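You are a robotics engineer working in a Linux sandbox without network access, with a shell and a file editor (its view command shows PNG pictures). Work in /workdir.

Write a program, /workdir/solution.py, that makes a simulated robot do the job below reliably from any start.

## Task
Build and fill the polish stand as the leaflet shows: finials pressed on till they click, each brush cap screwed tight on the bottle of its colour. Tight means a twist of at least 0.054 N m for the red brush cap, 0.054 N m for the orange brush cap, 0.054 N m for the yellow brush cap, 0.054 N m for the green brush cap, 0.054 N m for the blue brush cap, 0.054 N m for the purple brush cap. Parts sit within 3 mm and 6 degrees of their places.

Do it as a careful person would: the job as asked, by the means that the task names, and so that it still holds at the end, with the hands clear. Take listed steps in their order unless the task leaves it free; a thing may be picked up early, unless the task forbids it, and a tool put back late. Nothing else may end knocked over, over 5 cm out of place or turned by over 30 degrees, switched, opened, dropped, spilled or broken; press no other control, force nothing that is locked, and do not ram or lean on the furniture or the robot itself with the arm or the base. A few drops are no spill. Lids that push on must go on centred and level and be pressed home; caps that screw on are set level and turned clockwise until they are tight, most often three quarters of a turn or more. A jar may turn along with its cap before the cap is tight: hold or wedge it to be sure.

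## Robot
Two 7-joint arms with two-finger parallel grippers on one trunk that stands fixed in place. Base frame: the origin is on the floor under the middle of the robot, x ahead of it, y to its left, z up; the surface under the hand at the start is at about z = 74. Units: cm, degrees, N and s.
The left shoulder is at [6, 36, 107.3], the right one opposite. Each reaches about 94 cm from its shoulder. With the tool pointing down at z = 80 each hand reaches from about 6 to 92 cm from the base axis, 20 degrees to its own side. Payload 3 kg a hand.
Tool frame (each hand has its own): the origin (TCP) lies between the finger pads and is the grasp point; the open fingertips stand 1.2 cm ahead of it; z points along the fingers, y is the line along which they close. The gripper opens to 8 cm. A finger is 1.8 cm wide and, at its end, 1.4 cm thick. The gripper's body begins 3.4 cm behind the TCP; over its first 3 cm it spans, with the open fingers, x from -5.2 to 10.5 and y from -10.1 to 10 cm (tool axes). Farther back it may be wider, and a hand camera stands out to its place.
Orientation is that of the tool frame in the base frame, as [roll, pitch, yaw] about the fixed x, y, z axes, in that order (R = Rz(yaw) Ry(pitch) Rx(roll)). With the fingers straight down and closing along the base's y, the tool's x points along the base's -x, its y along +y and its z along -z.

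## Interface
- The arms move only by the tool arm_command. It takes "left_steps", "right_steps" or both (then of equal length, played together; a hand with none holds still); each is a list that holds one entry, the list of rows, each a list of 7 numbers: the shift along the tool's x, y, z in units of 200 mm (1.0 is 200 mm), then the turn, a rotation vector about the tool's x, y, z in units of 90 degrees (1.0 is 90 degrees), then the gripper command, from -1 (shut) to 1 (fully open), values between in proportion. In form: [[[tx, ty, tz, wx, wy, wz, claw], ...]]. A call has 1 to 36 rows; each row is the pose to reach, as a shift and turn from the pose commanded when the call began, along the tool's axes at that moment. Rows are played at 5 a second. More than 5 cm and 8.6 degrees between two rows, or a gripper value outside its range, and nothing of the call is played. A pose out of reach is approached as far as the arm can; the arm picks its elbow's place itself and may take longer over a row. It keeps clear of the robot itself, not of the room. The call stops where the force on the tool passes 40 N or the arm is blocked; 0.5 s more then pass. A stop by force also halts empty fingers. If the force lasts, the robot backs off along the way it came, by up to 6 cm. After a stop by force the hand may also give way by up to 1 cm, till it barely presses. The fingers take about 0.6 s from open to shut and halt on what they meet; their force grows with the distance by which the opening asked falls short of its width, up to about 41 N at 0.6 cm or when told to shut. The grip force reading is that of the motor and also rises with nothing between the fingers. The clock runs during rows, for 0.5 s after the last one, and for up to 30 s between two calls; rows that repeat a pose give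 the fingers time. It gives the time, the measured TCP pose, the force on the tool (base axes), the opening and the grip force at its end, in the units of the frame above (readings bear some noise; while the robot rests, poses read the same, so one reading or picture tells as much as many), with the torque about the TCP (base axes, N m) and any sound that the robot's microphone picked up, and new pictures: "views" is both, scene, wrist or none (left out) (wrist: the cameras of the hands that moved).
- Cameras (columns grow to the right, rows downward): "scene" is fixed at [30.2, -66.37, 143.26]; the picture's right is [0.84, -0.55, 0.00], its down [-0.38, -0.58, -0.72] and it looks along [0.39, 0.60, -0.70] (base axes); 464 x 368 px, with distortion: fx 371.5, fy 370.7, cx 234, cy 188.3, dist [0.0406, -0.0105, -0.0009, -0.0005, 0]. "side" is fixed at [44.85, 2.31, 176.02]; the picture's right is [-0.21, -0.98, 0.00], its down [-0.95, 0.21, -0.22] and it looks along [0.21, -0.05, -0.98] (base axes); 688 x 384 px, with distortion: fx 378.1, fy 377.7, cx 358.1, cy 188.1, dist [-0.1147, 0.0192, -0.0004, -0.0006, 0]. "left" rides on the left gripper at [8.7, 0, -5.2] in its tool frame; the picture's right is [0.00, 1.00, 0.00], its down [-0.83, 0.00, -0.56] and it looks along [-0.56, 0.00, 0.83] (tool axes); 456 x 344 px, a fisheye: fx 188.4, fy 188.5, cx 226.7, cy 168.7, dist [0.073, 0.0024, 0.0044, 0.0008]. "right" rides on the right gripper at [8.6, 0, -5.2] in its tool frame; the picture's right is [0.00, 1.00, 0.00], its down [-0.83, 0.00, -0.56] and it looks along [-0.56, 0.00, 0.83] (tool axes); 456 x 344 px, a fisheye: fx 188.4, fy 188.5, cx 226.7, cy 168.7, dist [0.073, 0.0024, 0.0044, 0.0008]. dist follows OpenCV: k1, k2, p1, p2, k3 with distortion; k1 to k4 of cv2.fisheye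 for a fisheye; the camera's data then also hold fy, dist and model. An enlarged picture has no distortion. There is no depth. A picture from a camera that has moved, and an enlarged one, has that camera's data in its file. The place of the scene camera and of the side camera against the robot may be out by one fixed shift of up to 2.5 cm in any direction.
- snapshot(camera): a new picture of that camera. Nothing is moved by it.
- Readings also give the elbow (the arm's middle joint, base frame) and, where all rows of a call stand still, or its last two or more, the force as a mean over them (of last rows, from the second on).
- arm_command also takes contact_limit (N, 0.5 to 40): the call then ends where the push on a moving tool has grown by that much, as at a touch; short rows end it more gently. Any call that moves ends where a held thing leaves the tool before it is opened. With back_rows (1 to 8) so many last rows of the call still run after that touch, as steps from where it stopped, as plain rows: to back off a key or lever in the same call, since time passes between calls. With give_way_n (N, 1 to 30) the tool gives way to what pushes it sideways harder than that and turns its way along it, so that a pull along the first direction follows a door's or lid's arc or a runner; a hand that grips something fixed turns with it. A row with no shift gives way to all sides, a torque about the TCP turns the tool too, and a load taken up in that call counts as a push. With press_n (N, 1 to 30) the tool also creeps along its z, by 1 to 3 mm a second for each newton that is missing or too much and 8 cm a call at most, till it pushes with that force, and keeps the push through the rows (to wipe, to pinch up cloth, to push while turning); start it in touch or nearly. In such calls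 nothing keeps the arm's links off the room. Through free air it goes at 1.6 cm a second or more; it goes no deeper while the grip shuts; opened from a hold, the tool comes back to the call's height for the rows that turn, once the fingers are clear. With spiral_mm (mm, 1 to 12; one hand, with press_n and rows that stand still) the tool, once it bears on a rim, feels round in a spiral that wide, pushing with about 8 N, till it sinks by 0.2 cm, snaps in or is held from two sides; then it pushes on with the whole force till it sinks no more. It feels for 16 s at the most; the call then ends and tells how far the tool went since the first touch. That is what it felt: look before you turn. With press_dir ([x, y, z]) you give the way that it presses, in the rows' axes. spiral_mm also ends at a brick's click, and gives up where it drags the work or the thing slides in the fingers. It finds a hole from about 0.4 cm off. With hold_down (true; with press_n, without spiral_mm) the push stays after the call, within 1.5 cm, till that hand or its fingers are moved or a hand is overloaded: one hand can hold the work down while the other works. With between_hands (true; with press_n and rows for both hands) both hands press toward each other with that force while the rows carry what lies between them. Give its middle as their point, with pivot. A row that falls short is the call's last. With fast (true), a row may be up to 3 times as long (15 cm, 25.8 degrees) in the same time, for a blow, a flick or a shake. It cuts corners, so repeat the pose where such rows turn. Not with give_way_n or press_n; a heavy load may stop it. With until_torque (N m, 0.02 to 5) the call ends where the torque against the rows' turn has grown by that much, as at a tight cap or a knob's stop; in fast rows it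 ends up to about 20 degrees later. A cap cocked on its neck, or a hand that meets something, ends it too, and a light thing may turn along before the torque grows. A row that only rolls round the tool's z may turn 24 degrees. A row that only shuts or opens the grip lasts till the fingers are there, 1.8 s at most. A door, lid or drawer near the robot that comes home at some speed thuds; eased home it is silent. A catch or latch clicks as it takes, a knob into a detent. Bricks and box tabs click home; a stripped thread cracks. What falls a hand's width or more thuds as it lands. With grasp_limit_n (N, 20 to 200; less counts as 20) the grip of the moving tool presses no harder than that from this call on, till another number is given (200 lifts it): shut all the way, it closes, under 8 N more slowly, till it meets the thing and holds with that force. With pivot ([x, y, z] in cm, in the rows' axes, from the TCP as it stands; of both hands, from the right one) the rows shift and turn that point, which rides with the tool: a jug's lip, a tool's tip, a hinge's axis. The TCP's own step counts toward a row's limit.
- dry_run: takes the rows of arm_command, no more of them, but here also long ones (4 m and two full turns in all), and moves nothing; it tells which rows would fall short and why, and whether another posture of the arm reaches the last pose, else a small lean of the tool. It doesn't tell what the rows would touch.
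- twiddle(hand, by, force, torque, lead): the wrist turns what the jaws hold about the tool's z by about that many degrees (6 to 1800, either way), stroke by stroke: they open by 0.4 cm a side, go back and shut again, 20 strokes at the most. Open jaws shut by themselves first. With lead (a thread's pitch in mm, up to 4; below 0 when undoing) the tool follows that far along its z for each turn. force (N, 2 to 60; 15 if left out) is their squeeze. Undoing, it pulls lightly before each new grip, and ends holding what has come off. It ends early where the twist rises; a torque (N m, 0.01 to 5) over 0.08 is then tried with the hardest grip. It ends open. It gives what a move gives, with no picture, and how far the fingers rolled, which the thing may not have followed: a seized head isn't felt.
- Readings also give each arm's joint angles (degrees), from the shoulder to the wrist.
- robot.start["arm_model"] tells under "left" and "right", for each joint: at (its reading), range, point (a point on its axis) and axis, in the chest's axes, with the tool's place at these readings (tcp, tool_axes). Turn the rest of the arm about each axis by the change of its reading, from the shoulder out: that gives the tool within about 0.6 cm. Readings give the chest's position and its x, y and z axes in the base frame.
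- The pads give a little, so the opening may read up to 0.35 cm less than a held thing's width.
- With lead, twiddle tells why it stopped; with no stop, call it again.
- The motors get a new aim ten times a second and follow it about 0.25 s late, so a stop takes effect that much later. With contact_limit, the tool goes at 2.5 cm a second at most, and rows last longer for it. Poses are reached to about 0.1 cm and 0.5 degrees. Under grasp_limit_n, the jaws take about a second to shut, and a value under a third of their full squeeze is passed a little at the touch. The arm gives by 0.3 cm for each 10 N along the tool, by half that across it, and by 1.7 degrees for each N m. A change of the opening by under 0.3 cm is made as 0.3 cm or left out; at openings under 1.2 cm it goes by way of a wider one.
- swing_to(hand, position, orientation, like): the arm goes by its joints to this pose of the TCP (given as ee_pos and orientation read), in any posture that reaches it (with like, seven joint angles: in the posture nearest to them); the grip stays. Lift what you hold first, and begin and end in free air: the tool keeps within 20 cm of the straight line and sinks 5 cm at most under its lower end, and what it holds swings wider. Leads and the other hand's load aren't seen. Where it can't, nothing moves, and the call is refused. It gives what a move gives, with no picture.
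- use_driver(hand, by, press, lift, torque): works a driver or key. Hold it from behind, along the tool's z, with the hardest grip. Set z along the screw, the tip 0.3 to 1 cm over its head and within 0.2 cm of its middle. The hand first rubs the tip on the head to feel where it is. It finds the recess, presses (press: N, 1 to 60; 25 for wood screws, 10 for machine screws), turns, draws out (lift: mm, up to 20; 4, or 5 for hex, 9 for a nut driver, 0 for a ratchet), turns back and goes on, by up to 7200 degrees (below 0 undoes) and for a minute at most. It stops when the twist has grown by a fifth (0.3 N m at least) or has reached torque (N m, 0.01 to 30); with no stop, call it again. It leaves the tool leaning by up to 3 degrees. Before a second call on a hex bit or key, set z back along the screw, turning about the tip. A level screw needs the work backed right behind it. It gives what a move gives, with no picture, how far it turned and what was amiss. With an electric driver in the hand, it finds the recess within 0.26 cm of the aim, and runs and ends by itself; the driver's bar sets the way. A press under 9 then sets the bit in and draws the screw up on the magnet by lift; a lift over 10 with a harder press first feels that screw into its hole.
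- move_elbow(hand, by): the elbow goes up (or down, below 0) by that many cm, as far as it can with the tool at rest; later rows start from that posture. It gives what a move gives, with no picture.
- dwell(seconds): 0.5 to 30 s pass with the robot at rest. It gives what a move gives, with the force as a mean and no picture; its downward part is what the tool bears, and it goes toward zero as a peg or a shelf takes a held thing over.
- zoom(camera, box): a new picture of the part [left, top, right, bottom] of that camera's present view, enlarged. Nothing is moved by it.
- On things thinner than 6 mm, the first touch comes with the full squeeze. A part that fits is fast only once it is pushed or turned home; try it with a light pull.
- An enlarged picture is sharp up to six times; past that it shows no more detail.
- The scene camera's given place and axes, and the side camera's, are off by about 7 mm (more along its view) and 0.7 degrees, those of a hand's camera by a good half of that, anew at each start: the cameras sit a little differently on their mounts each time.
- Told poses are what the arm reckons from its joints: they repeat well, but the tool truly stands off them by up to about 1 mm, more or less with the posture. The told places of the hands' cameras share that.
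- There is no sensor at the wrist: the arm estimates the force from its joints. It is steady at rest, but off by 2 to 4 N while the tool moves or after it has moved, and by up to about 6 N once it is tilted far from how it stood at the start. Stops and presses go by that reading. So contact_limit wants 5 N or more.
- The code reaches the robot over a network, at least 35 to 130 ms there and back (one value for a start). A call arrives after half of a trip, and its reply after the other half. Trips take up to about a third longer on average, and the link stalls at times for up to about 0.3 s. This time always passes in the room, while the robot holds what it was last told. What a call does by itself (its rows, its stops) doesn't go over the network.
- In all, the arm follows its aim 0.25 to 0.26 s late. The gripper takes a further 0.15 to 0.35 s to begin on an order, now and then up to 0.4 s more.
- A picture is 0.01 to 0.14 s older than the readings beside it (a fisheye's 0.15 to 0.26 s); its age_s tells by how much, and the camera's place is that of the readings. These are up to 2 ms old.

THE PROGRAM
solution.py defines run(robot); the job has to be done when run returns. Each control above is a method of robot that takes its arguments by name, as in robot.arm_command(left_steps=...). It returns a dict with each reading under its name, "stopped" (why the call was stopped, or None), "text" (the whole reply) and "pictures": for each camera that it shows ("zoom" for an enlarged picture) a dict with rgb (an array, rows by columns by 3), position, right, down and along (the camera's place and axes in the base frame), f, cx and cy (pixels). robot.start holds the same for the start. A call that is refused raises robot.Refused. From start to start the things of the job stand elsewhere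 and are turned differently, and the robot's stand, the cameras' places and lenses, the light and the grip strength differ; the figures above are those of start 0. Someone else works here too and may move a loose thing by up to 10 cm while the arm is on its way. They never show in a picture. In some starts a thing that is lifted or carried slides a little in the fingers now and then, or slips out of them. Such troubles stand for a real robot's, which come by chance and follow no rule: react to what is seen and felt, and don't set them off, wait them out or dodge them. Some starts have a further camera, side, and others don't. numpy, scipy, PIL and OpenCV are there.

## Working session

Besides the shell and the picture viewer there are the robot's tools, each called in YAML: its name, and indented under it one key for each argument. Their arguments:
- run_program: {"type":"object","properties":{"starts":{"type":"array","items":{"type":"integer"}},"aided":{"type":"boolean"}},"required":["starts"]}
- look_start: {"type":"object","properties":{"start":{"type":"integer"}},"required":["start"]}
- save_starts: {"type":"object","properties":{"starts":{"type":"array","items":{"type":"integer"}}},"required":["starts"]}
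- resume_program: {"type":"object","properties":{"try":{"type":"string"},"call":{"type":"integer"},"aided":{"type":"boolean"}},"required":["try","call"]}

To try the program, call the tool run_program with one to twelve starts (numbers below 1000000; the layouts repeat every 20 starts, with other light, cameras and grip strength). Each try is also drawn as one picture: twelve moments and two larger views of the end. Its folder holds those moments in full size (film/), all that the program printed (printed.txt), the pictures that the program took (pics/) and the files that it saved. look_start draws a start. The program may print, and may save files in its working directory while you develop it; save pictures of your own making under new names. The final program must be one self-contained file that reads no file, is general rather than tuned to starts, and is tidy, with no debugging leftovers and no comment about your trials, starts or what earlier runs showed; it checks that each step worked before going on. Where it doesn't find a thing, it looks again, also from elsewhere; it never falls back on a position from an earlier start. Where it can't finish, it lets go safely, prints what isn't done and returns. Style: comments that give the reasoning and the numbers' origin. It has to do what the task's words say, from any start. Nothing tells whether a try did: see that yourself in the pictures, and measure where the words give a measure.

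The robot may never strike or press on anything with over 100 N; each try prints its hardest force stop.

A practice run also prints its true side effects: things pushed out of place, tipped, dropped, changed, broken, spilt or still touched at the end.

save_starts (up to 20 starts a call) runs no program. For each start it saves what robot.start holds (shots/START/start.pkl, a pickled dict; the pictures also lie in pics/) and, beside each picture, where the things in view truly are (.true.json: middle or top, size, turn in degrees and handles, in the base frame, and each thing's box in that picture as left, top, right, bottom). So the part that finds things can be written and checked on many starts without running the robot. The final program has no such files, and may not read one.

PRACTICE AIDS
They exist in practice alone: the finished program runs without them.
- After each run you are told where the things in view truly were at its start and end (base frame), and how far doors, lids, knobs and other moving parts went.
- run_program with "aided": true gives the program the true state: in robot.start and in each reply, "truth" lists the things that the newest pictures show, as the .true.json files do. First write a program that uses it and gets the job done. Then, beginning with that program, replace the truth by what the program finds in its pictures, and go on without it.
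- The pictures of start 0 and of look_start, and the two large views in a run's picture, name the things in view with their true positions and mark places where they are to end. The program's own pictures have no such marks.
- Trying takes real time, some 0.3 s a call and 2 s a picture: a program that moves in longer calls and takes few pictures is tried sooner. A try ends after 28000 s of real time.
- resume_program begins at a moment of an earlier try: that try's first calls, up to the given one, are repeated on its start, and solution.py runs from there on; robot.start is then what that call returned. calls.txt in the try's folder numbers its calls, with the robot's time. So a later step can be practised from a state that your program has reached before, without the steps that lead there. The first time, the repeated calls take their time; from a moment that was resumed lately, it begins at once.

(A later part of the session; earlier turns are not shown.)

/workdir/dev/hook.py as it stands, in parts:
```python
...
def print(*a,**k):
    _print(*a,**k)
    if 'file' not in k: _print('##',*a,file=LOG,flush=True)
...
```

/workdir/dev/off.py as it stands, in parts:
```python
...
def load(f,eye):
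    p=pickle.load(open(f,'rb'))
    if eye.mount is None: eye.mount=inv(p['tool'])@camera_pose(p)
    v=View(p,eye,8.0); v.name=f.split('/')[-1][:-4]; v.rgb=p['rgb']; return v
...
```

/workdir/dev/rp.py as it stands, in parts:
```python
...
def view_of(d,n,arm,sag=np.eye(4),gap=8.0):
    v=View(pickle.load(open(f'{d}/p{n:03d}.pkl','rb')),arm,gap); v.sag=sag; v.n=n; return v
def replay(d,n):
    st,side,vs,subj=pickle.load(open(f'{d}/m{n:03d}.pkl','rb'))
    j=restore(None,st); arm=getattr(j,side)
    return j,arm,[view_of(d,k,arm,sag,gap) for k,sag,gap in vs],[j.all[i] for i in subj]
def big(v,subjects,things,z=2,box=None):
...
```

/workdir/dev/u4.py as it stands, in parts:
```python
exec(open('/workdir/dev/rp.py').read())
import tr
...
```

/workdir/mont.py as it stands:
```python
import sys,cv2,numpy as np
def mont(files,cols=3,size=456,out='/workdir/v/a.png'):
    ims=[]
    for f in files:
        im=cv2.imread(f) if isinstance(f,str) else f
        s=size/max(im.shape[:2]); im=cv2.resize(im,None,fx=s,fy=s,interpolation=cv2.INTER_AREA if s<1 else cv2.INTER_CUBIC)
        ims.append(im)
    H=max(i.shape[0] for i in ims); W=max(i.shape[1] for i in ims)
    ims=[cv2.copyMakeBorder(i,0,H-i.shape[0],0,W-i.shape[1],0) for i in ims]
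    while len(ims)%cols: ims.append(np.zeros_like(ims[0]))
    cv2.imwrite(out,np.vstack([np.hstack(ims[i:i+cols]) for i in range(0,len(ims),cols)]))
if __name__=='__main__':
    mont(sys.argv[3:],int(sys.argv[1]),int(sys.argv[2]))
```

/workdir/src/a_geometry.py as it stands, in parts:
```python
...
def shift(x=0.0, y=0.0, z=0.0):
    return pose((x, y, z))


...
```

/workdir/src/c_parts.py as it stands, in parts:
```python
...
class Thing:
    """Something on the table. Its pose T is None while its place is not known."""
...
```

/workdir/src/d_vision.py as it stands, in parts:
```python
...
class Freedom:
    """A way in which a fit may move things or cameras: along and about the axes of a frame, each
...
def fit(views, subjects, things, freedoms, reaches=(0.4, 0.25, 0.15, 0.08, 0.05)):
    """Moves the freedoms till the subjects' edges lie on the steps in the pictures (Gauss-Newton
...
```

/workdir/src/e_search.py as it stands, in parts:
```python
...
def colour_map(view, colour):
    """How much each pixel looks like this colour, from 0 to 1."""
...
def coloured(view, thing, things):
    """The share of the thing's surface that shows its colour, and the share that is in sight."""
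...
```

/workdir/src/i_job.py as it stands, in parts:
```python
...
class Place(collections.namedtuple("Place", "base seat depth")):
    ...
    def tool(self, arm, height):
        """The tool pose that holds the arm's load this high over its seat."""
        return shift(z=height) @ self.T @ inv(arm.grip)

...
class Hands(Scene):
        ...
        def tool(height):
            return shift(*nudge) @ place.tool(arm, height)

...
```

```bash
cd /workdir && for s in 60 68 70; do echo "=== $s"; sed -n '/== saved/,$p' runs/029_start$s/log.txt | grep -v "dry_run every" | cut -c1-260 | head -62; done
```

```text
=== 60
== saved survey call 27
28 76 l  17  [46.01, 52.0, 105.92] [-179.9, 0.1, 179.7] F [0.1, 0.1, 0.6] g 8.0 0.1 
29 dry_run right hand would fall short: row 14, 15, 16, 17, 18, 19, 20, 21 (row 14: the arm is stretched; short by 1.3 cm and 246.0 degrees; another posture of the arm reaches the last pose)
30 dry_run right hand would fall short: row 14, 15, 16, 17, 18, 19, 20 (row 14: the arm is stretched; short by 1.5 cm and 247.0 degrees; another posture of the arm reaches the last pose)
31 dry_run right hand would fall short: row 14, 15, 16, 17, 18, 19, 20, 21 (row 14: the arm is stretched; short by 1.4 cm and 236.0 degrees; another posture of the arm reaches the last pose)
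32 dry_run right hand would fall short: row 14, 15, 16, 17, 18, 19, 20, 21 (row 14: the arm is stretched; short by 1.5 cm and 245.0 degrees; another posture of the arm reaches the last pose)
33 dry_run right hand would fall short: row 16, 17, 18, 19, 20, 21, 22 (row 16: the arm is stretched; short by 1.1 cm and 207.0 degrees; another posture of the arm reaches the last pose)
34 dry_run right hand would fall short: row 15, 16, 17, 18, 19, 20 (row 15: the arm is stretched; short by 1.2 cm and 206.0 degrees; another posture of the arm reaches the last pose)
  > draw left [ -6.29   0.    15.5    0.   105.    -0.  ] 48 [-0.57 -3.96 -0.   -0.    0.   24.  ]
37 79 l  2  [46.0, 51.97, 106.02] [-179.9, 0.1, -179.8] F [0.0, -0.2, 0.3] g 5.5 0.1 
38 83 l  19  [94.01, 13.9, 95.89] [-179.2, 74.9, 129.1] F [-0.4, -0.3, 0.5] g 5.5 0.0 
  > confirm sign 0.91 [ 0.32  0.29 -0.    0.    0.   -1.73]
   measure [13] sag [-0.01  0.01 -0.02] sign 0.90/62 [-0.22 -0.21  1.07]
40 85 l  3 {'contact_limit': 10} [94.12, 13.79, 93.36] [-179.5, 74.9, 128.2] F [-0.5, 0.5, 1.2] g 5.5 0.1 
41 88 l  11 {'contact_limit': 10} [94.17, 13.75, 89.88] [-179.5, 74.9, 128.3] F [-1.4, -0.3, 0.8] g 5.5 0.1 
42 90 l  2  [94.16, 13.75, 89.88] [-179.5, 74.9, 128.3] F [-1.9, -0.5, 0.6] g 2.8 0.1 
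43 91 l  2  [94.16, 13.75, 89.88] [-179.5, 74.9, 128.2] F [-1.9, -0.5, 0.7] g 2.41 0.2 
44 93 l  2  [94.14, 13.77, 89.92] [-179.5, 74.9, 128.1] F [-1.8, 0.0, 0.7] g 1.96 0.0 
45 94 l  2  [94.14, 13.77, 89.92] [-179.4, 74.9, 128.1] F [-1.8, 0.1, 0.5] g 1.6 1.9 
46 96 l  2  [94.13, 13.77, 89.91] [-179.3, 74.9, 128.2] F [-1.7, 0.1, 0.9] g 1.31 0.0 
47 97 l  2  [94.19, 13.74, 89.89] [-179.4, 75.0, 128.1] F [-0.8, -0.2, 0.1] g 0.36 40.3 
48 99 l  4  [93.27, 13.88, 89.84] [-179.3, 75.1, 124.8] F [-0.3, 0.6, 0.8] g 0.36 39.8 
49 100 l  4  [92.35, 14.03, 89.82] [-179.9, 75.1, 121.2] F [1.5, -1.3, 1.0] g 0.36 40.4 
50 102 l  4  [91.43, 14.27, 89.82] [179.7, 75.0, 117.1] F [-0.1, 0.2, 0.6] g 0.36 39.4 
51 103 l  4  [90.43, 14.46, 89.88] [179.8, 75.1, 114.0] F [-0.7, -1.2, 0.1] g 0.36 40.0 
52 104 l  4  [89.53, 14.62, 89.81] [179.3, 75.1, 110.4] F [-0.3, -0.3, 1.7] g 0.36 39.4 
53 106 l  4  [88.61, 14.79, 89.82] [178.7, 75.1, 106.4] F [0.4, 0.1, 0.4] g 0.36 40.1 
54 107 l  4  [87.67, 15.03, 89.9] [-179.7, 75.0, 104.8] F [0.6, -1.1, -0.3] g 0.36 40.4 
55 109 l  2  [87.68, 15.04, 89.86] [-179.9, 75.0, 104.4] F [0.3, -0.3, -0.1] g 1.06 0.0 
56 111 l  8  [87.58, 15.06, 94.93] [-179.9, 75.0, 104.3] F [-0.4, 0.1, 0.0] g 1.06 0.0 
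  > plan sign left [ -6.29   0.    15.5  142.8   -0.   109.58] 6.74
58 112 l  2  [87.58, 15.05, 94.92] [-179.9, 75.0, 104.4] F [-0.3, 0.1, 0.0] g 1.56 0.1 
59 117 l  20  [84.08, 16.03, 95.34] [179.8, 3.6, -170.0] F [-1.0, -0.6, 0.5] g 1.56 0.1 
60 122 l  20  [87.61, 15.07, 95.75] [179.4, -67.8, -83.9] F [-0.8, -1.1, 0.2] g 1.56 0.0 
61 123 l  5  [87.62, 14.99, 95.84] [179.2, -74.8, -75.1] F [-1.1, -0.9, 0.4] g 1.56 0.0 
  > confirm sign 0.92 [-1.02 -0.1   0.   -0.   -0.    0.64]
   measure [14] sag [-0.01 -0.04  0.02] sign 0.91/46 [ 0.01 -0.    0.01]
63 125 l  3 {'contact_limit': 10} [87.22, 15.96, 93.49] [179.3, -74.8, -74.7] F [-0.1, -2.3, -0.1] g 1.56 0.1 
64 128 l  11 {'contact_limit': 10} [87.22, 15.88, 90.0] [179.2, -74.8, -74.6] F [-1.1, -1.4, 0.1] g 1.56 0.1 
65 129 l  2  [87.23, 15.94, 89.92] [-179.9, -74.8, -75.0] F [0.2, -1.0, 1.5] g 0.3 39.7 
   measure [15] sag [ 0.02 -0.01 -0.01] sign 0.54/71 [0.07 0.06 0.12]
  > grip [ 0.09 -0.   -0.01 -0.06  0.21  0.01]
67 132 l  8  [87.24, 15.93, 95.46] [179.3, -75.0, -74.6] F [-1.2, -1.9, -1.9] g 0.3 39.9 
68 133 l  1  [87.24, 15.92, 99.47] [179.3, -75.1, -74.5] F [-0.6, -1.1, -0.1] g 0.3 40.4 
69 135 l  6  [68.21, 1.64, 99.43] [-179.7, -74.9, -88.9] F [0.8, -0.3, -1.3] g 0.3 39.5 
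70 136 l  5  [68.11, 1.57, 93.16] [-179.6, -74.9, -89.0] F [0.0, -1.7, -1.6] g 0.3 40.1 
71 140 r  14  [56.73, -13.22, 105.36] [180.0, 10.2, -143.7] F [-0.9, -0.4, 0.1] g 8.0 0.1 
  > in hand 0.72 [-0.17 -0.03  0.02  0.42 -0.09  0.04]
  > slid? 0.73 [-0.07 -0.03  0.46  0.36  0.07  0.09]
   measure [18, 16] sag [-0.04 -0.04  0.07] slab 0.98/253 [-0.09  0.13 -0.09]
   measure [18, 16] sag [-0.04 -0.04  0.07] slab 0.95/253 [ 0.01 -0.    0.01]
75 146 l  9  [68.18, 3.16, 92.31] [179.9, -81.7, -88.8] F [-0.5, -0.8, 0.2] g 0.3 40.1 
76 149 l  13 {'contact_limit': 8} [68.21, 3.15, 90.9] [179.9, -81.7, -88.8] F [-1.1, -0.9, -0.5] g 0.3 40.1 
  > peck 0 [ 0.03  0.05 -0.04  0.08 -0.06 -0.07] None
77 151 l  9  [68.13, 4.56, 90.89] [179.9, -81.7, -88.7] F [-1.2, -0.8, -1.0] g 0.3 39.9 
78 153 l  4  [68.14, 4.05, 90.91] [-180.0, -79.8, -88.9] F [0.1, -0.5, -0.8] g 0.3 39.6 
79 154 l  4  [68.19, 3.5, 90.99] [178.7, -78.1, -87.6] F [-0.7, -1.6, -0.7] g 0.3 39.9 
80 156 l  4  [68.21, 2.87, 91.01] [179.0, -76.0, -87.9] F [-0.3, -1.6, 1.6] g 0.3 39.7 
81 157 l  4  [68.23, 2.46, 91.05] [-179.9, -74.0, -88.9] F [-0.8, -0.7, 2.9] g 0.3 39.8 
82 158 l  3  [68.22, 2.06, 90.99] [-179.8, -72.7, -89.0] F [-0.6, -0.7, 2.5] g 0.3 40.1 
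  > level [-0.53  0.07  0.55  0.2   1.94  0.01]
83 160 l  8 {'contact_limit': 10} [68.26, 2.16, 90.36] [-179.8, -72.8, -88.9] F [-0.9, 1.4, 3.6] g 0.3 40.2 
=== 68
== saved survey call 27
28 74 l  17  [45.96, 52.01, 105.99] [-179.9, 0.0, 179.9] F [-1.8, -0.6, -1.3] g 8.0 0.1 
  > draw right [   6.27    0.     15.55 -149.66   -0.    100.  ] -24 [  1.07  -1.69  -0.    -0.     0.   -12.  ]
31 76 r  2  [45.99, -52.01, 105.99] [179.9, 0.0, 179.9] F [-1.6, 0.8, 0.3] g 5.5 0.0 
32 80 r  18  [92.74, -23.61, 95.95] [180.0, 67.6, -135.0] F [-0.8, -0.2, -2.3] g 5.5 0.2 
  > confirm sign 0.83 [ 0.11  0.01 -0.    0.   -0.   -0.09]
   measure [13] sag [0.07 0.03 0.02] sign 1.00/59 [ 0.07 -0.03 -0.12]
34 82 r  3 {'contact_limit': 10} [92.61, -23.82, 93.53] [-179.9, 67.7, -135.0] F [-0.3, 0.6, -1.8] g 5.5 0.0 
35 85 r  11 {'contact_limit': 10} [92.56, -23.77, 90.04] [-179.9, 67.6, -135.0] F [-0.6, 0.2, -1.6] g 5.5 0.0 
36 86 r  2  [92.65, -23.81, 90.05] [-179.9, 67.6, -135.0] F [-0.9, 0.1, -1.4] g 2.8 0.2 
37 87 r  2  [92.66, -23.81, 90.06] [-179.9, 67.6, -135.0] F [-0.8, 0.0, -1.5] g 2.4 0.0 
38 88 r  2  [92.65, -23.81, 90.06] [-179.9, 67.6, -135.0] F [-0.7, -0.1, -1.5] g 2.0 0.2 
39 90 r  2  [92.65, -23.8, 90.06] [-179.9, 67.6, -135.0] F [-0.9, 0.0, -1.5] g 1.6 0.0 
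40 91 r  2  [92.65, -23.81, 90.06] [180.0, 67.6, -135.0] F [-1.0, 0.0, -1.4] g 1.24 1.2 
41 93 r  2  [92.64, -23.81, 90.05] [-179.5, 67.8, -134.4] F [-0.7, -0.8, 0.7] g 0.37 42.2 
42 94 r  3  [91.97, -23.73, 90.04] [-179.4, 67.8, -131.5] F [0.7, 0.5, -0.2] g 0.37 41.9 
43 95 r  4  [91.14, -23.63, 90.06] [-179.1, 67.9, -128.0] F [0.1, 0.5, -2.4] g 0.37 42.2 
44 97 r  4  [90.36, -23.56, 90.04] [180.0, 67.7, -125.6] F [-0.3, -0.1, -2.2] g 0.37 42.0 
45 98 r  4  [89.65, -23.45, 90.03] [-179.4, 67.7, -122.2] F [-0.7, -0.4, -1.1] g 0.37 42.1 
46 100 r  2  [89.57, -23.41, 90.05] [-179.4, 67.7, -122.2] F [-1.1, 0.2, -1.3] g 1.07 0.0 
47 102 r  8  [89.52, -23.46, 95.05] [-179.4, 67.7, -122.2] F [-0.3, 0.2, -2.3] g 1.07 0.0 
  > plan sign right [   6.25    0.     15.6    -0.   -120.     -0.  ] 5.76
49 103 r  2  [89.52, -23.47, 95.05] [-179.4, 67.7, -122.2] F [-0.2, 0.3, -2.1] g 1.57 0.1 
50 108 r  20  [84.85, -24.14, 95.55] [179.9, 2.4, 144.8] F [1.3, 1.8, 0.5] g 1.57 0.0 
51 112 r  20  [89.6, -23.42, 96.06] [179.8, -60.2, 57.6] F [-1.3, 0.5, -1.9] g 1.57 0.1 
52 113 r  2  [89.6, -23.44, 96.04] [179.8, -60.2, 57.6] F [-1.3, 0.5, -1.8] g 1.57 0.1 
  > confirm sign 0.32 [-0.41 -0.12  0.    0.    0.    0.11]
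## Setback at the sign: the sign is not where it was.
54 115 r  2  [89.59, -23.44, 96.04] [179.8, -60.2, 57.6] F [-1.3, 0.4, -1.8] g 2.27 0.0 
55 118 r  10 {'contact_limit': 15} [89.6, -23.47, 100.05] [179.8, -60.2, 57.6] F [-0.5, 0.1, -2.3] g 2.27 0.0 
56 122 r  20  [77.17, -20.6, 102.04] [179.8, -14.6, 169.0] F [-0.2, 0.6, -0.4] g 2.27 0.0 
57 124 r  5  [78.27, -19.81, 102.32] [-179.9, -9.7, -179.9] F [-1.0, 1.9, -0.6] g 2.27 0.0 
59 127 r  14  [80.58, -25.31, 102.82] [-179.7, -14.9, -105.1] F [-1.3, 2.0, -1.5] g 2.27 0.1 
  > group holder 0.75 [  93.79  -17.89   74.     -0.      0.   -122.95]
  > found sign [  93.54  -17.87   74.4    -0.      0.   -122.5 ]
61 dry_run right hand would fall short: row 8, 11 (row 8: the arm is stretched; short by 1.3 cm and 336.0 degrees; another posture of the arm reaches the last pose)
62 dry_run right hand would fall short: row 8, 11 (row 8: the arm is stretched; short by 1.1 cm and 334.0 degrees; another posture of the arm reaches the last pose)
63 dry_run right hand would fall short: row 8, 11 (row 8: the arm is stretched; short by 1.6 cm and 334.0 degrees; another posture of the arm reaches the last pose)
64 dry_run right hand would fall short: row 8, 11 (row 8: the arm is stretched; short by 0.8 cm and 334.0 degrees; another posture of the arm reaches the last pose)
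65 dry_run right hand would fall short: row 7, 11 (row 7: the arm is stretched; short by 4.2 cm and 330.0 degrees; another posture of the arm reaches the last pose)
66 dry_run right hand would fall short: row 8, 11 (row 8: the arm is stretched; short by 1.1 cm and 336.0 degrees; another posture of the arm reaches the last pose)
67 dry_run right hand would fall short: row 8, 11 (row 8: the arm is stretched; short by 2.0 cm and 335.0 degrees; another posture of the arm reaches the last pose)
68 dry_run right hand would fall short: row 7, 8, 9 (row 7: joint 2, 7 at its end (1 is at the shoulder); short by 0.5 cm and 6.0 degrees; another posture of the arm reaches the last pose)
69 dry_run right hand would fall short: row 7, 8, 9, 10, 11, 12, 13, 14, 15, 16 (row 7: joint 2, 7 at its end (1 is at the shoulder); short by 0.7 cm and 10.0 degrees; another posture of the arm reaches the last pose)
70 dry_run right hand would fall short: row 8, 11 (row 8: the arm is stretched; short by 1.0 cm and 325.0 degrees; another posture of the arm reaches the last pose)
71 dry_run right hand would fall short: row 8, 11 (row 8: the arm is stretched; short by 1.2 cm and 327.0 degrees; another posture of the arm reaches the last pose)
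72 dry_run right hand would fall short: row 8, 12 (row 8: the arm is stretched; short by 1.2 cm and 336.0 degrees; another posture of the arm reaches the last pose)
73 dry_run right hand would fall short: row 7, 10 (row 7: the arm is stretched; short by 4.9 cm and 330.0 degrees; another posture of the arm reaches the last pose)
74 dry_run right hand would fall short: row 7, 10 (row 7: the arm is stretched; short by 3.3 cm and 335.0 degrees; another posture of the arm reaches the last pose)
75 dry_run right hand would fall short: row 7, 8, 9 (row 7: joint 2, 7 at its end (1 is at the shoulder); short by 0.3 cm and 4.0 degrees; another posture of the arm reaches the last pose)
76 dry_run right hand would fall short: row 7, 8, 9, 10, 11, 12, 13, 14, 15, 16, 17, 18, 19, 20, 21 (row 7: joint 2, 7 at its end (1 is at the shoulder); short by 0.5 cm and 8.0 degrees; another posture of the arm reaches the last pose)
77 dry_run right hand would fall short: row 7, 8, 9, 11, 12, 13 (row 7: joint 2, 7 at its end (1 is at the shoulder); short by 0.5 cm and 5.0 degrees; another posture of the arm reaches the last pose)
78 dry_run right hand would fall short: row 7, 8, 9, 10, 11, 12, 13, 14, 15, 16 (row 7: joint 2, 7 at its end (1 is at the shoulder); short by 0.3 cm and 3.0 degrees; another posture of the arm reaches the last pose)
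79 dry_run right hand would fall short: row 8, 11 (row 8: the arm is stretched; short by 1.3 cm and 336.0 degrees; another posture of the arm reaches the last pose)
## Setback at the sign: neither hand can bring the sign to its place.
80 135 r  13  [78.29, -19.67, 102.31] [-179.9, -10.1, -180.0] F [-0.5, 1.2, 0.3] g 2.27 0.1 
82 139 r  14  [80.51, -25.18, 102.82] [-179.7, -14.8, -104.9] F [-0.9, 1.3, 0.6] g 2.27 0.1 
  > group holder 0.74 [  93.82  -17.9    74.     -0.      0.   -122.97]
  > found sign [  93.56  -17.88   74.4    -0.      0.   -122.52]
84 dry_run right hand would fall short: row 8, 11 (row 8: the arm is stretched; short by 1.2 cm and 336.0 degrees; another posture of the arm reaches the last pose)
85 dry_run right hand would fall short: row 8, 11 (row 8: the arm is stretched; short by 1.1 cm and 334.0 degrees; another posture of the arm reaches the last pose)
86 dry_run right hand would fall short: row 8, 11 (row 8: the arm is stretched; short by 1.6 cm and 334.0 degrees; another posture of the arm reaches the last pose)
=== 70
== saved survey call 27
  > draw left [   6.29    0.     15.5  -142.8    -0.    109.58] -24 [  1.13  -3.84  -0.     0.     0.   -24.  ]
29 73 l  2  [57.47, 31.5, 96.0] [-179.8, -5.1, 80.0] F [-1.0, -1.9, 1.0] g 5.5 0.0 
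30 77 l  20  [79.92, 19.06, 95.93] [-179.9, 52.1, 179.2] F [1.0, -2.6, -1.8] g 5.5 0.1 
31 80 l  11  [88.89, 14.16, 95.93] [179.3, 74.9, -141.9] F [1.6, -6.7, 0.3] g 5.5 0.1 
  > confirm sign 0.88 [ 0.31 -0.14  0.    0.    0.   -0.18]
   measure [13] sag [-0.04 -0.01  0.04] sign 1.00/61 [-0.04  0.01  0.07]
33 82 l  3 {'contact_limit': 10} [88.74, 14.0, 93.47] [179.1, 75.0, -142.1] F [1.7, -5.6, 0.0] g 5.5 0.1 
34 85 l  11 {'contact_limit': 10} [88.76, 13.97, 90.01] [179.3, 74.9, -141.9] F [2.3, -4.5, 0.9] g 5.5 0.1 
35 86 l  2  [88.76, 13.97, 90.01] [179.3, 74.9, -141.9] F [2.2, -4.6, 1.0] g 2.79 0.0 
36 87 l  2  [88.76, 13.97, 90.02] [179.3, 74.9, -141.9] F [2.2, -4.6, 0.9] g 2.41 0.1 
37 89 l  2  [88.76, 13.97, 90.01] [179.3, 74.9, -141.9] F [2.3, -4.5, 1.0] g 2.0 0.1 
38 90 l  2  [88.76, 13.97, 90.01] [179.3, 74.9, -141.9] F [2.5, -4.7, 1.2] g 1.6 0.0 
39 91 l  2  [88.76, 13.97, 90.01] [179.2, 74.9, -141.9] F [2.2, -4.7, 0.8] g 1.22 1.2 
40 97 l  2  [88.77, 13.95, 90.02] [-180.0, 74.9, -141.3] F [2.4, -4.8, 0.3] g 0.42 7.5 
41 98 l  4  [88.03, 14.31, 90.02] [-179.1, 75.0, -140.4] F [5.4, -6.6, 1.0] g 0.42 7.7 
42 100 l  4  [87.17, 14.61, 90.01] [-179.1, 75.0, -140.5] F [4.5, -5.6, 1.1] g 0.4 7.4 
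43 101 l  4  [86.32, 15.02, 90.0] [-179.1, 74.9, -140.5] F [4.3, -4.4, 0.5] g 0.4 7.0 
44 102 l  4  [85.5, 15.44, 90.03] [-179.1, 74.9, -140.5] F [4.2, -5.8, -0.9] g 0.4 7.3 
45 104 l  4  [84.74, 15.83, 90.01] [-179.1, 74.9, -140.5] F [3.5, -7.3, -2.1] g 0.4 7.4 
46 105 l  4  [83.83, 16.16, 90.03] [-179.1, 74.9, -140.5] F [4.6, -5.8, 1.3] g 0.4 7.1 
47 107 l  4  [83.08, 16.51, 90.02] [-179.1, 74.9, -140.6] F [3.0, -5.0, -0.1] g 0.4 6.9 
48 108 l  2  [83.07, 16.56, 90.01] [-179.2, 74.9, -140.1] F [3.6, -5.3, 2.6] g 1.1 0.0 
49 110 l  8  [83.06, 16.57, 94.95] [-179.1, 74.9, -140.1] F [2.5, -4.1, -1.3] g 1.1 0.1 
  > plan sign left [   5.95    0.     15.8    -0.   -172.5    -0.  ] 6.22
50 112 l  2  [83.06, 16.57, 94.94] [-179.2, 74.9, -140.1] F [2.4, -4.3, -1.3] g 1.6 0.1 
51 116 l  20  [83.19, 16.7, 95.75] [179.9, 25.3, 109.6] F [0.9, -2.0, -0.6] g 1.6 0.1 
52 120 l  16  [83.27, 16.73, 96.29] [-179.9, -7.2, 38.9] F [-2.2, -1.7, 0.6] g 1.6 0.1 
  > confirm sign 1.00 [-0.68 -0.07  0.   -0.   -0.   -0.31]
   measure [14] sag [ 0.07 -0.04  0.2 ] sign 0.98/48 [-0.02 -0.    0.01]
54 122 l  3 {'contact_limit': 10} [83.69, 17.22, 93.77] [-179.9, -7.2, 38.9] F [0.6, -2.2, 2.4] g 1.6 0.0 
55 125 l  11 {'contact_limit': 10} [83.68, 17.23, 90.27] [-179.9, -7.2, 38.9] F [1.2, -2.2, 3.1] g 1.6 0.0 
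56 126 l  2  [83.68, 17.23, 90.27] [180.0, -7.2, 38.4] F [0.9, -2.4, 4.3] g 0.36 45.0 
   measure [15] sag [0.05 0.01 0.18] sign 0.81/36 [ 0.05  0.03 -0.21]
  > grip [ 0.   -0.02  0.03 -0.    0.12 -0.07]
58 128 l  8  [83.65, 17.2, 95.69] [-179.9, -7.1, 38.4] F [0.6, -1.1, 0.4] g 0.36 45.0 
59 130 l  7  [72.34, -5.07, 95.84] [179.9, -7.2, 83.0] F [0.0, -1.4, 1.2] g 0.36 45.1 
60 132 l  4  [72.33, -5.18, 93.65] [-180.0, -7.1, 83.4] F [-0.8, -3.5, 0.9] g 0.36 45.1 
61 135 r  16  [57.28, -16.03, 105.5] [-179.9, 7.8, -157.7] F [1.0, -0.6, 0.2] g 8.0 0.1 right hand out of reach, approached as far as the arm can: row 11 (row 11: the arm would meet the other arm; short by 3.1 cm and 2.0 degrees)
## Setback at the sign: the right hand was stopped: out of reach.
62 137 l  10 {'contact_limit': 15} [72.37, -5.23, 97.66] [-180.0, -7.1, 83.4] F [-0.3, -1.3, -0.3] g 0.36 45.1 
63 141 r  13  [45.9, -52.02, 105.92] [179.8, 0.0, 179.9] F [0.2, 0.4, -1.1] g 8.0 0.0 
64 142 l  1  [72.28, -5.26, 97.61] [-180.0, -7.1, 83.3] F [1.2, -2.3, 0.6] g 0.36 45.0 
65 144 l  7  [83.67, 16.6, 97.69] [179.8, -7.2, 38.8] F [0.3, -1.1, 1.3] g 0.36 44.7 
66 145 l  4  [83.64, 16.75, 94.31] [-179.9, -7.2, 38.3] F [-0.3, -1.2, 1.6] g 0.36 44.9 
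67 149 r  20  [61.59, 1.75, 105.35] [179.8, 8.0, 167.0] F [0.6, 0.8, -0.3] g 8.0 0.1 right hand out of reach, approached as far as the arm can: row 15 (row 15: the arm would meet the other arm; short by 3.1 cm and 1.0 degrees)
## Setting the sign aside: the right hand was stopped: out of reach.
68 151 l  2  [83.65, 16.76, 101.28] [-179.9, -7.2, 38.3] F [-0.9, -0.5, 0.5] g 0.36 44.6 
69 152 l  12  [80.82, 15.54, 101.4] [-180.0, -7.2, 38.4] F [-1.0, -2.8, -0.2] g 0.36 45.8 left hand out of reach, approached as far as the arm can: row 1 (row 1: the arm would meet the other arm; short by 0.7 cm and 0.0 degrees)
## Setback at the sign: the left hand was stopped: out of reach.
70 157 r  17  [45.9, -51.84, 106.1] [180.0, -0.2, 179.6] F [-0.1, -0.9, -1.0] g 8.0 0.0 
71 158 l  1  [83.64, 16.81, 101.4] [-180.0, -7.2, 38.3] F [0.6, -1.6, 0.7] g 0.36 44.8 
72 159 l  5  [83.61, 16.77, 94.27] [-180.0, -7.2, 38.4] F [0.8, -1.4, -0.7] g 0.36 44.9 
73 163 r  20  [61.68, 1.87, 105.31] [-179.7, 7.7, 166.6] F [0.2, -0.5, 0.3] g 8.0 0.0 right hand out of reach, approached as far as the arm can: row 15 (row 15: the arm would meet the other arm; short by 3.2 cm and 1.0 degrees)
## Setting the sign aside: the right hand was stopped: out of reach.
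74 164 l  2  [83.64, 16.87, 101.23] [-179.9, -7.2, 38.3] F [-0.3, -0.3, -1.7] g 0.36 45.4 
75 165 l  12  [80.89, 15.85, 101.26] [-179.9, -7.3, 38.4] F [2.0, -1.1, 0.7] g 0.36 44.9 left hand out of reach, approached as far as the arm can: row 1 (row 1: the arm would meet the other arm; short by 0.8 cm and 0.0 degrees)
## Setback at the sign: the left hand was stopped: out of reach.
76 169 r  18  [46.2, -52.12, 105.8] [179.6, 0.1, -179.6] F [0.2, 1.1, -0.6] g 8.0 0.1 
77 170 l  1  [83.7, 16.71, 101.23] [-179.9, -7.3, 38.3] F [-0.5, 0.9, 0.1] g 0.36 45.4 
78 172 l  5  [83.66, 16.64, 94.36] [-180.0, -7.2, 38.3] F [0.3, -0.9, 0.7] g 0.36 44.9 
79 175 r  20  [61.61, 1.86, 105.32] [179.7, 7.7, 167.1] F [0.4, -1.1, 0.6] g 8.0 0.0 right hand out of reach, approached as far as the arm can: row 15 (row 15: the arm would meet the other arm; short by 3.1 cm and 1.0 degrees)
```

```bash
cd /workdir && python3 - <<'E'
import pickle,cv2,numpy as np
from mont import mont
ims=[]
for d,n in (('68',13),('68',14),('60',14),('60',15),('60',16),('60',17),('70',14),('70',15)):
    im=pickle.load(open(f'runs/029_start{d}/p{n:03d}.pkl','rb'))['rgb'][:,:,::-1]; im=np.ascontiguousarray(np.clip(im*(140/np.percentile(im,75)),0,255).astype(np.uint8)); cv2.putText(im,f'{d}/{n}',(4,20),0,.8,(255,255,255),2); ims.append(im)
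mont(ims,4,300)
E
```

```text
(no output)
```

View /workdir/v/a.png

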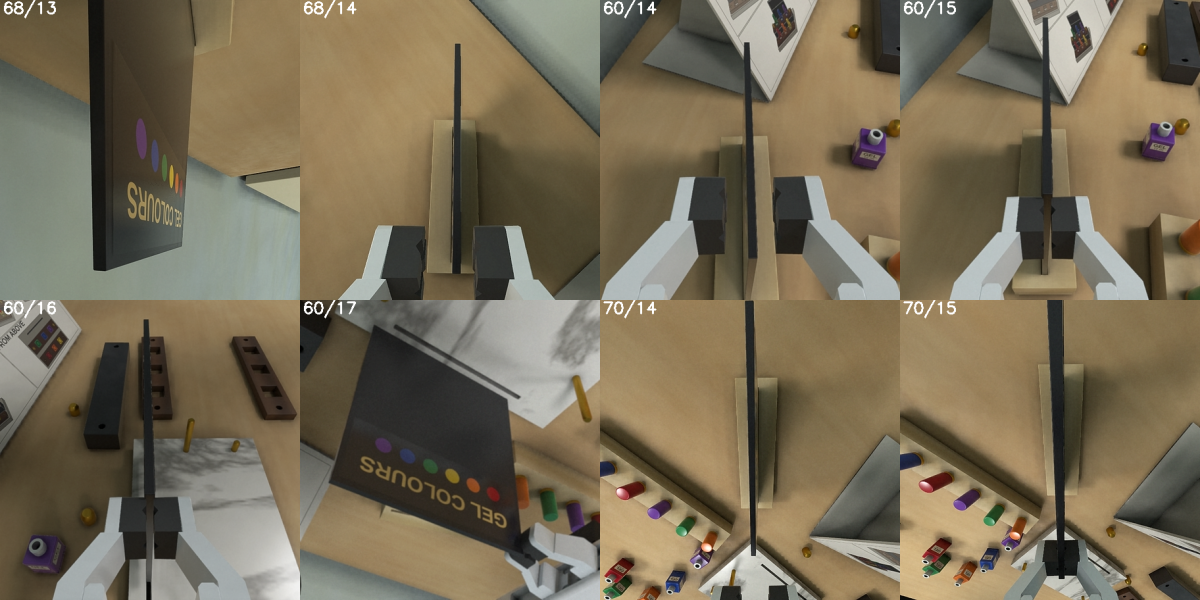

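```bash
cd /workdir && sed -n '/== saved/,$p' runs/029_start60/log.txt | grep -v "dry_run every" | cut -c1-200 | tail -n +63 | head -40; cat > /tmp/a.py <<'E'
exec(open('/workdir/dev/rp.py').read())
D='runs/029_start60'
j,arm,vs,subj=replay(D,16)
v=[vs[-1],view_of(D,17,j.right)]
s=j.sign
for dz in (0,-.46):
    t=Thing('sign','black',T=v[0].tool@shift(z=dz)@arm.grip); comp=[o for o in j.things if o is not s]+[t]
    print(dz,[ (fit([w],[t],comp,[Freedom(np.eye(4),[0]*6,[t])],(.08,))[t],coloured(w,t,comp)) for w in v])
ims=[big(w,[t],comp,1) for w in v]+[cv2.cvtColor((colour_map(v[1],'black')*255).astype(np.uint8),8)]
mont(ims,3,440)
E
python3 /tmp/a.py
```

```text
  > down [-0.6   0.12 -0.07  0.2   1.84  0.11]
  > in hand 0.61 [-0.07 -0.02 -0.14 -0.72  0.36 -0.61]
  > slid? 0.89 [ 0.38  0.02  1.29 -0.42  9.18 -0.18]
  > misfit 1.90
86 166 l  9  [68.28, 2.19, 92.45] [-179.5, -72.6, -89.3] F [-0.1, -0.9, -1.8] g 0.3 40.5 
87 167 l  4  [68.23, 3.39, 93.49] [-179.3, -65.5, -89.3] F [-0.4, -1.8, -1.8] g 0.3 39.4 
88 169 r  4  [56.86, -13.14, 105.34] [180.0, 10.2, -143.7] F [-1.1, -0.4, 0.0] g 8.0 0.0 
  > in hand 0.89 [ 0.07  0.05  0.04  0.49 -0.53 -0.05]
   measure [23, 21] sag [ 0.01 -0.07  0.01] slab 0.98/313 [0.   0.02 0.02]
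   measure [23, 21] sag [ 0.01 -0.07  0.02] slab 0.96/313 [ 0.    0.   -0.01]
92 172 l  8  [68.18, 4.52, 92.38] [-179.1, -72.3, -89.5] F [-0.8, -0.6, 0.0] g 0.3 40.1 
93 174 l  13 {'contact_limit': 8} [68.25, 4.54, 91.67] [-178.8, -72.7, -89.7] F [0.0, -1.6, 0.8] g 0.3 40.3 stopped in row 11 (left hand): TOUCH
  > peck 0 [ 0.13  0.14  0.68  0.18 -0.18 -0.14] stopped in row 11 (left hand): the force
94 176 l  5  [68.04, 4.53, 92.36] [179.8, -72.6, -88.3] F [-0.8, -1.3, -0.8] g 0.3 40.1 
95 179 l  13 {'contact_limit': 8} [68.03, 4.52, 90.95] [179.8, -72.6, -88.3] F [-1.2, -1.8, -1.7] g 0.3 40.1 
  > peck -0.07 [ 0.03 -0.12 -0.04 -0.23 -0.07 -0.03] None
96 182 l  8  [67.95, 5.91, 91.02] [180.0, -72.9, -88.5] F [-0.4, -2.9, 0.1] g 0.3 39.6 
97 183 l  4  [68.02, 5.35, 91.1] [179.8, -70.2, -88.2] F [-0.2, -1.0, -0.9] g 0.3 40.0 
98 184 l  4  [68.03, 4.9, 91.09] [179.8, -68.6, -88.3] F [-0.8, -2.1, -1.5] g 0.3 40.1 
99 186 l  4  [68.05, 4.28, 91.2] [179.6, -66.5, -88.2] F [-0.6, -1.2, -1.0] g 0.3 40.4 
100 187 l  4  [68.02, 3.71, 91.23] [180.0, -64.4, -88.4] F [-0.6, -2.9, -1.2] g 0.3 40.3 
101 188 l  3  [68.06, 3.39, 91.22] [179.4, -63.2, -87.9] F [-0.9, -2.2, -1.1] g 0.3 40.7 
  > level [-0.62 -0.25  0.47 -0.44  2.33  0.01]
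102 191 l  8 {'contact_limit': 10} [68.07, 3.43, 90.45] [179.4, -63.3, -87.9] F [0.1, -1.8, 0.2] g 0.3 40.3 
  > down [-0.63 -0.24 -0.28 -0.44  2.23  0.01]
  > in hand 0.88 [-0.02  0.03  0.1   0.3   2.15  0.19]
  > misfit 0.12
105 192 l  2  [68.06, 3.42, 90.46] [-179.5, -63.2, -88.9] F [-0.4, -1.8, 0.8] g 1.0 0.1 
106 194 l  8  [68.07, 3.37, 95.39] [-179.5, -63.2, -88.9] F [0.3, -1.5, -0.6] g 1.0 0.1 
   measure [26] sag [-0.01  0.08 -0.02] slab 0.94/203 [ 0.1  -0.19  0.16]
  > seated sign 0.88 [-0.01  0.01 -0.03 -0.11 -0.01 -0.14]
108 196 r  2  [56.85, -13.16, 106.01] [-180.0, 10.3, -143.7] F [-2.1, -0.3, -0.8] g 8.0 0.0 
109 198 l  7  [68.03, 3.33, 106.09] [-179.5, -63.2, -88.9] F [0.5, -0.8, -0.3] g 1.0 0.0 
0 [((np.float64(0.7640750670241288), np.float64(74.6)), (np.float32(1.0), np.float64(0.8333333333333334))), ((np.float64(0.46488294314381273), np.float64(119.6)), (np.float32(0.7619654), np.float64(1.0)))]
-0.46 [((np.float64(0.7440828402366864), np.float64(67.6)), (np.float32(0.9684699), np.float64(1.0))), ((np.float64(0.14381270903010032), np.float64(119.6)), (np.float32(0.7395328), np.float64(1.0)))]
```

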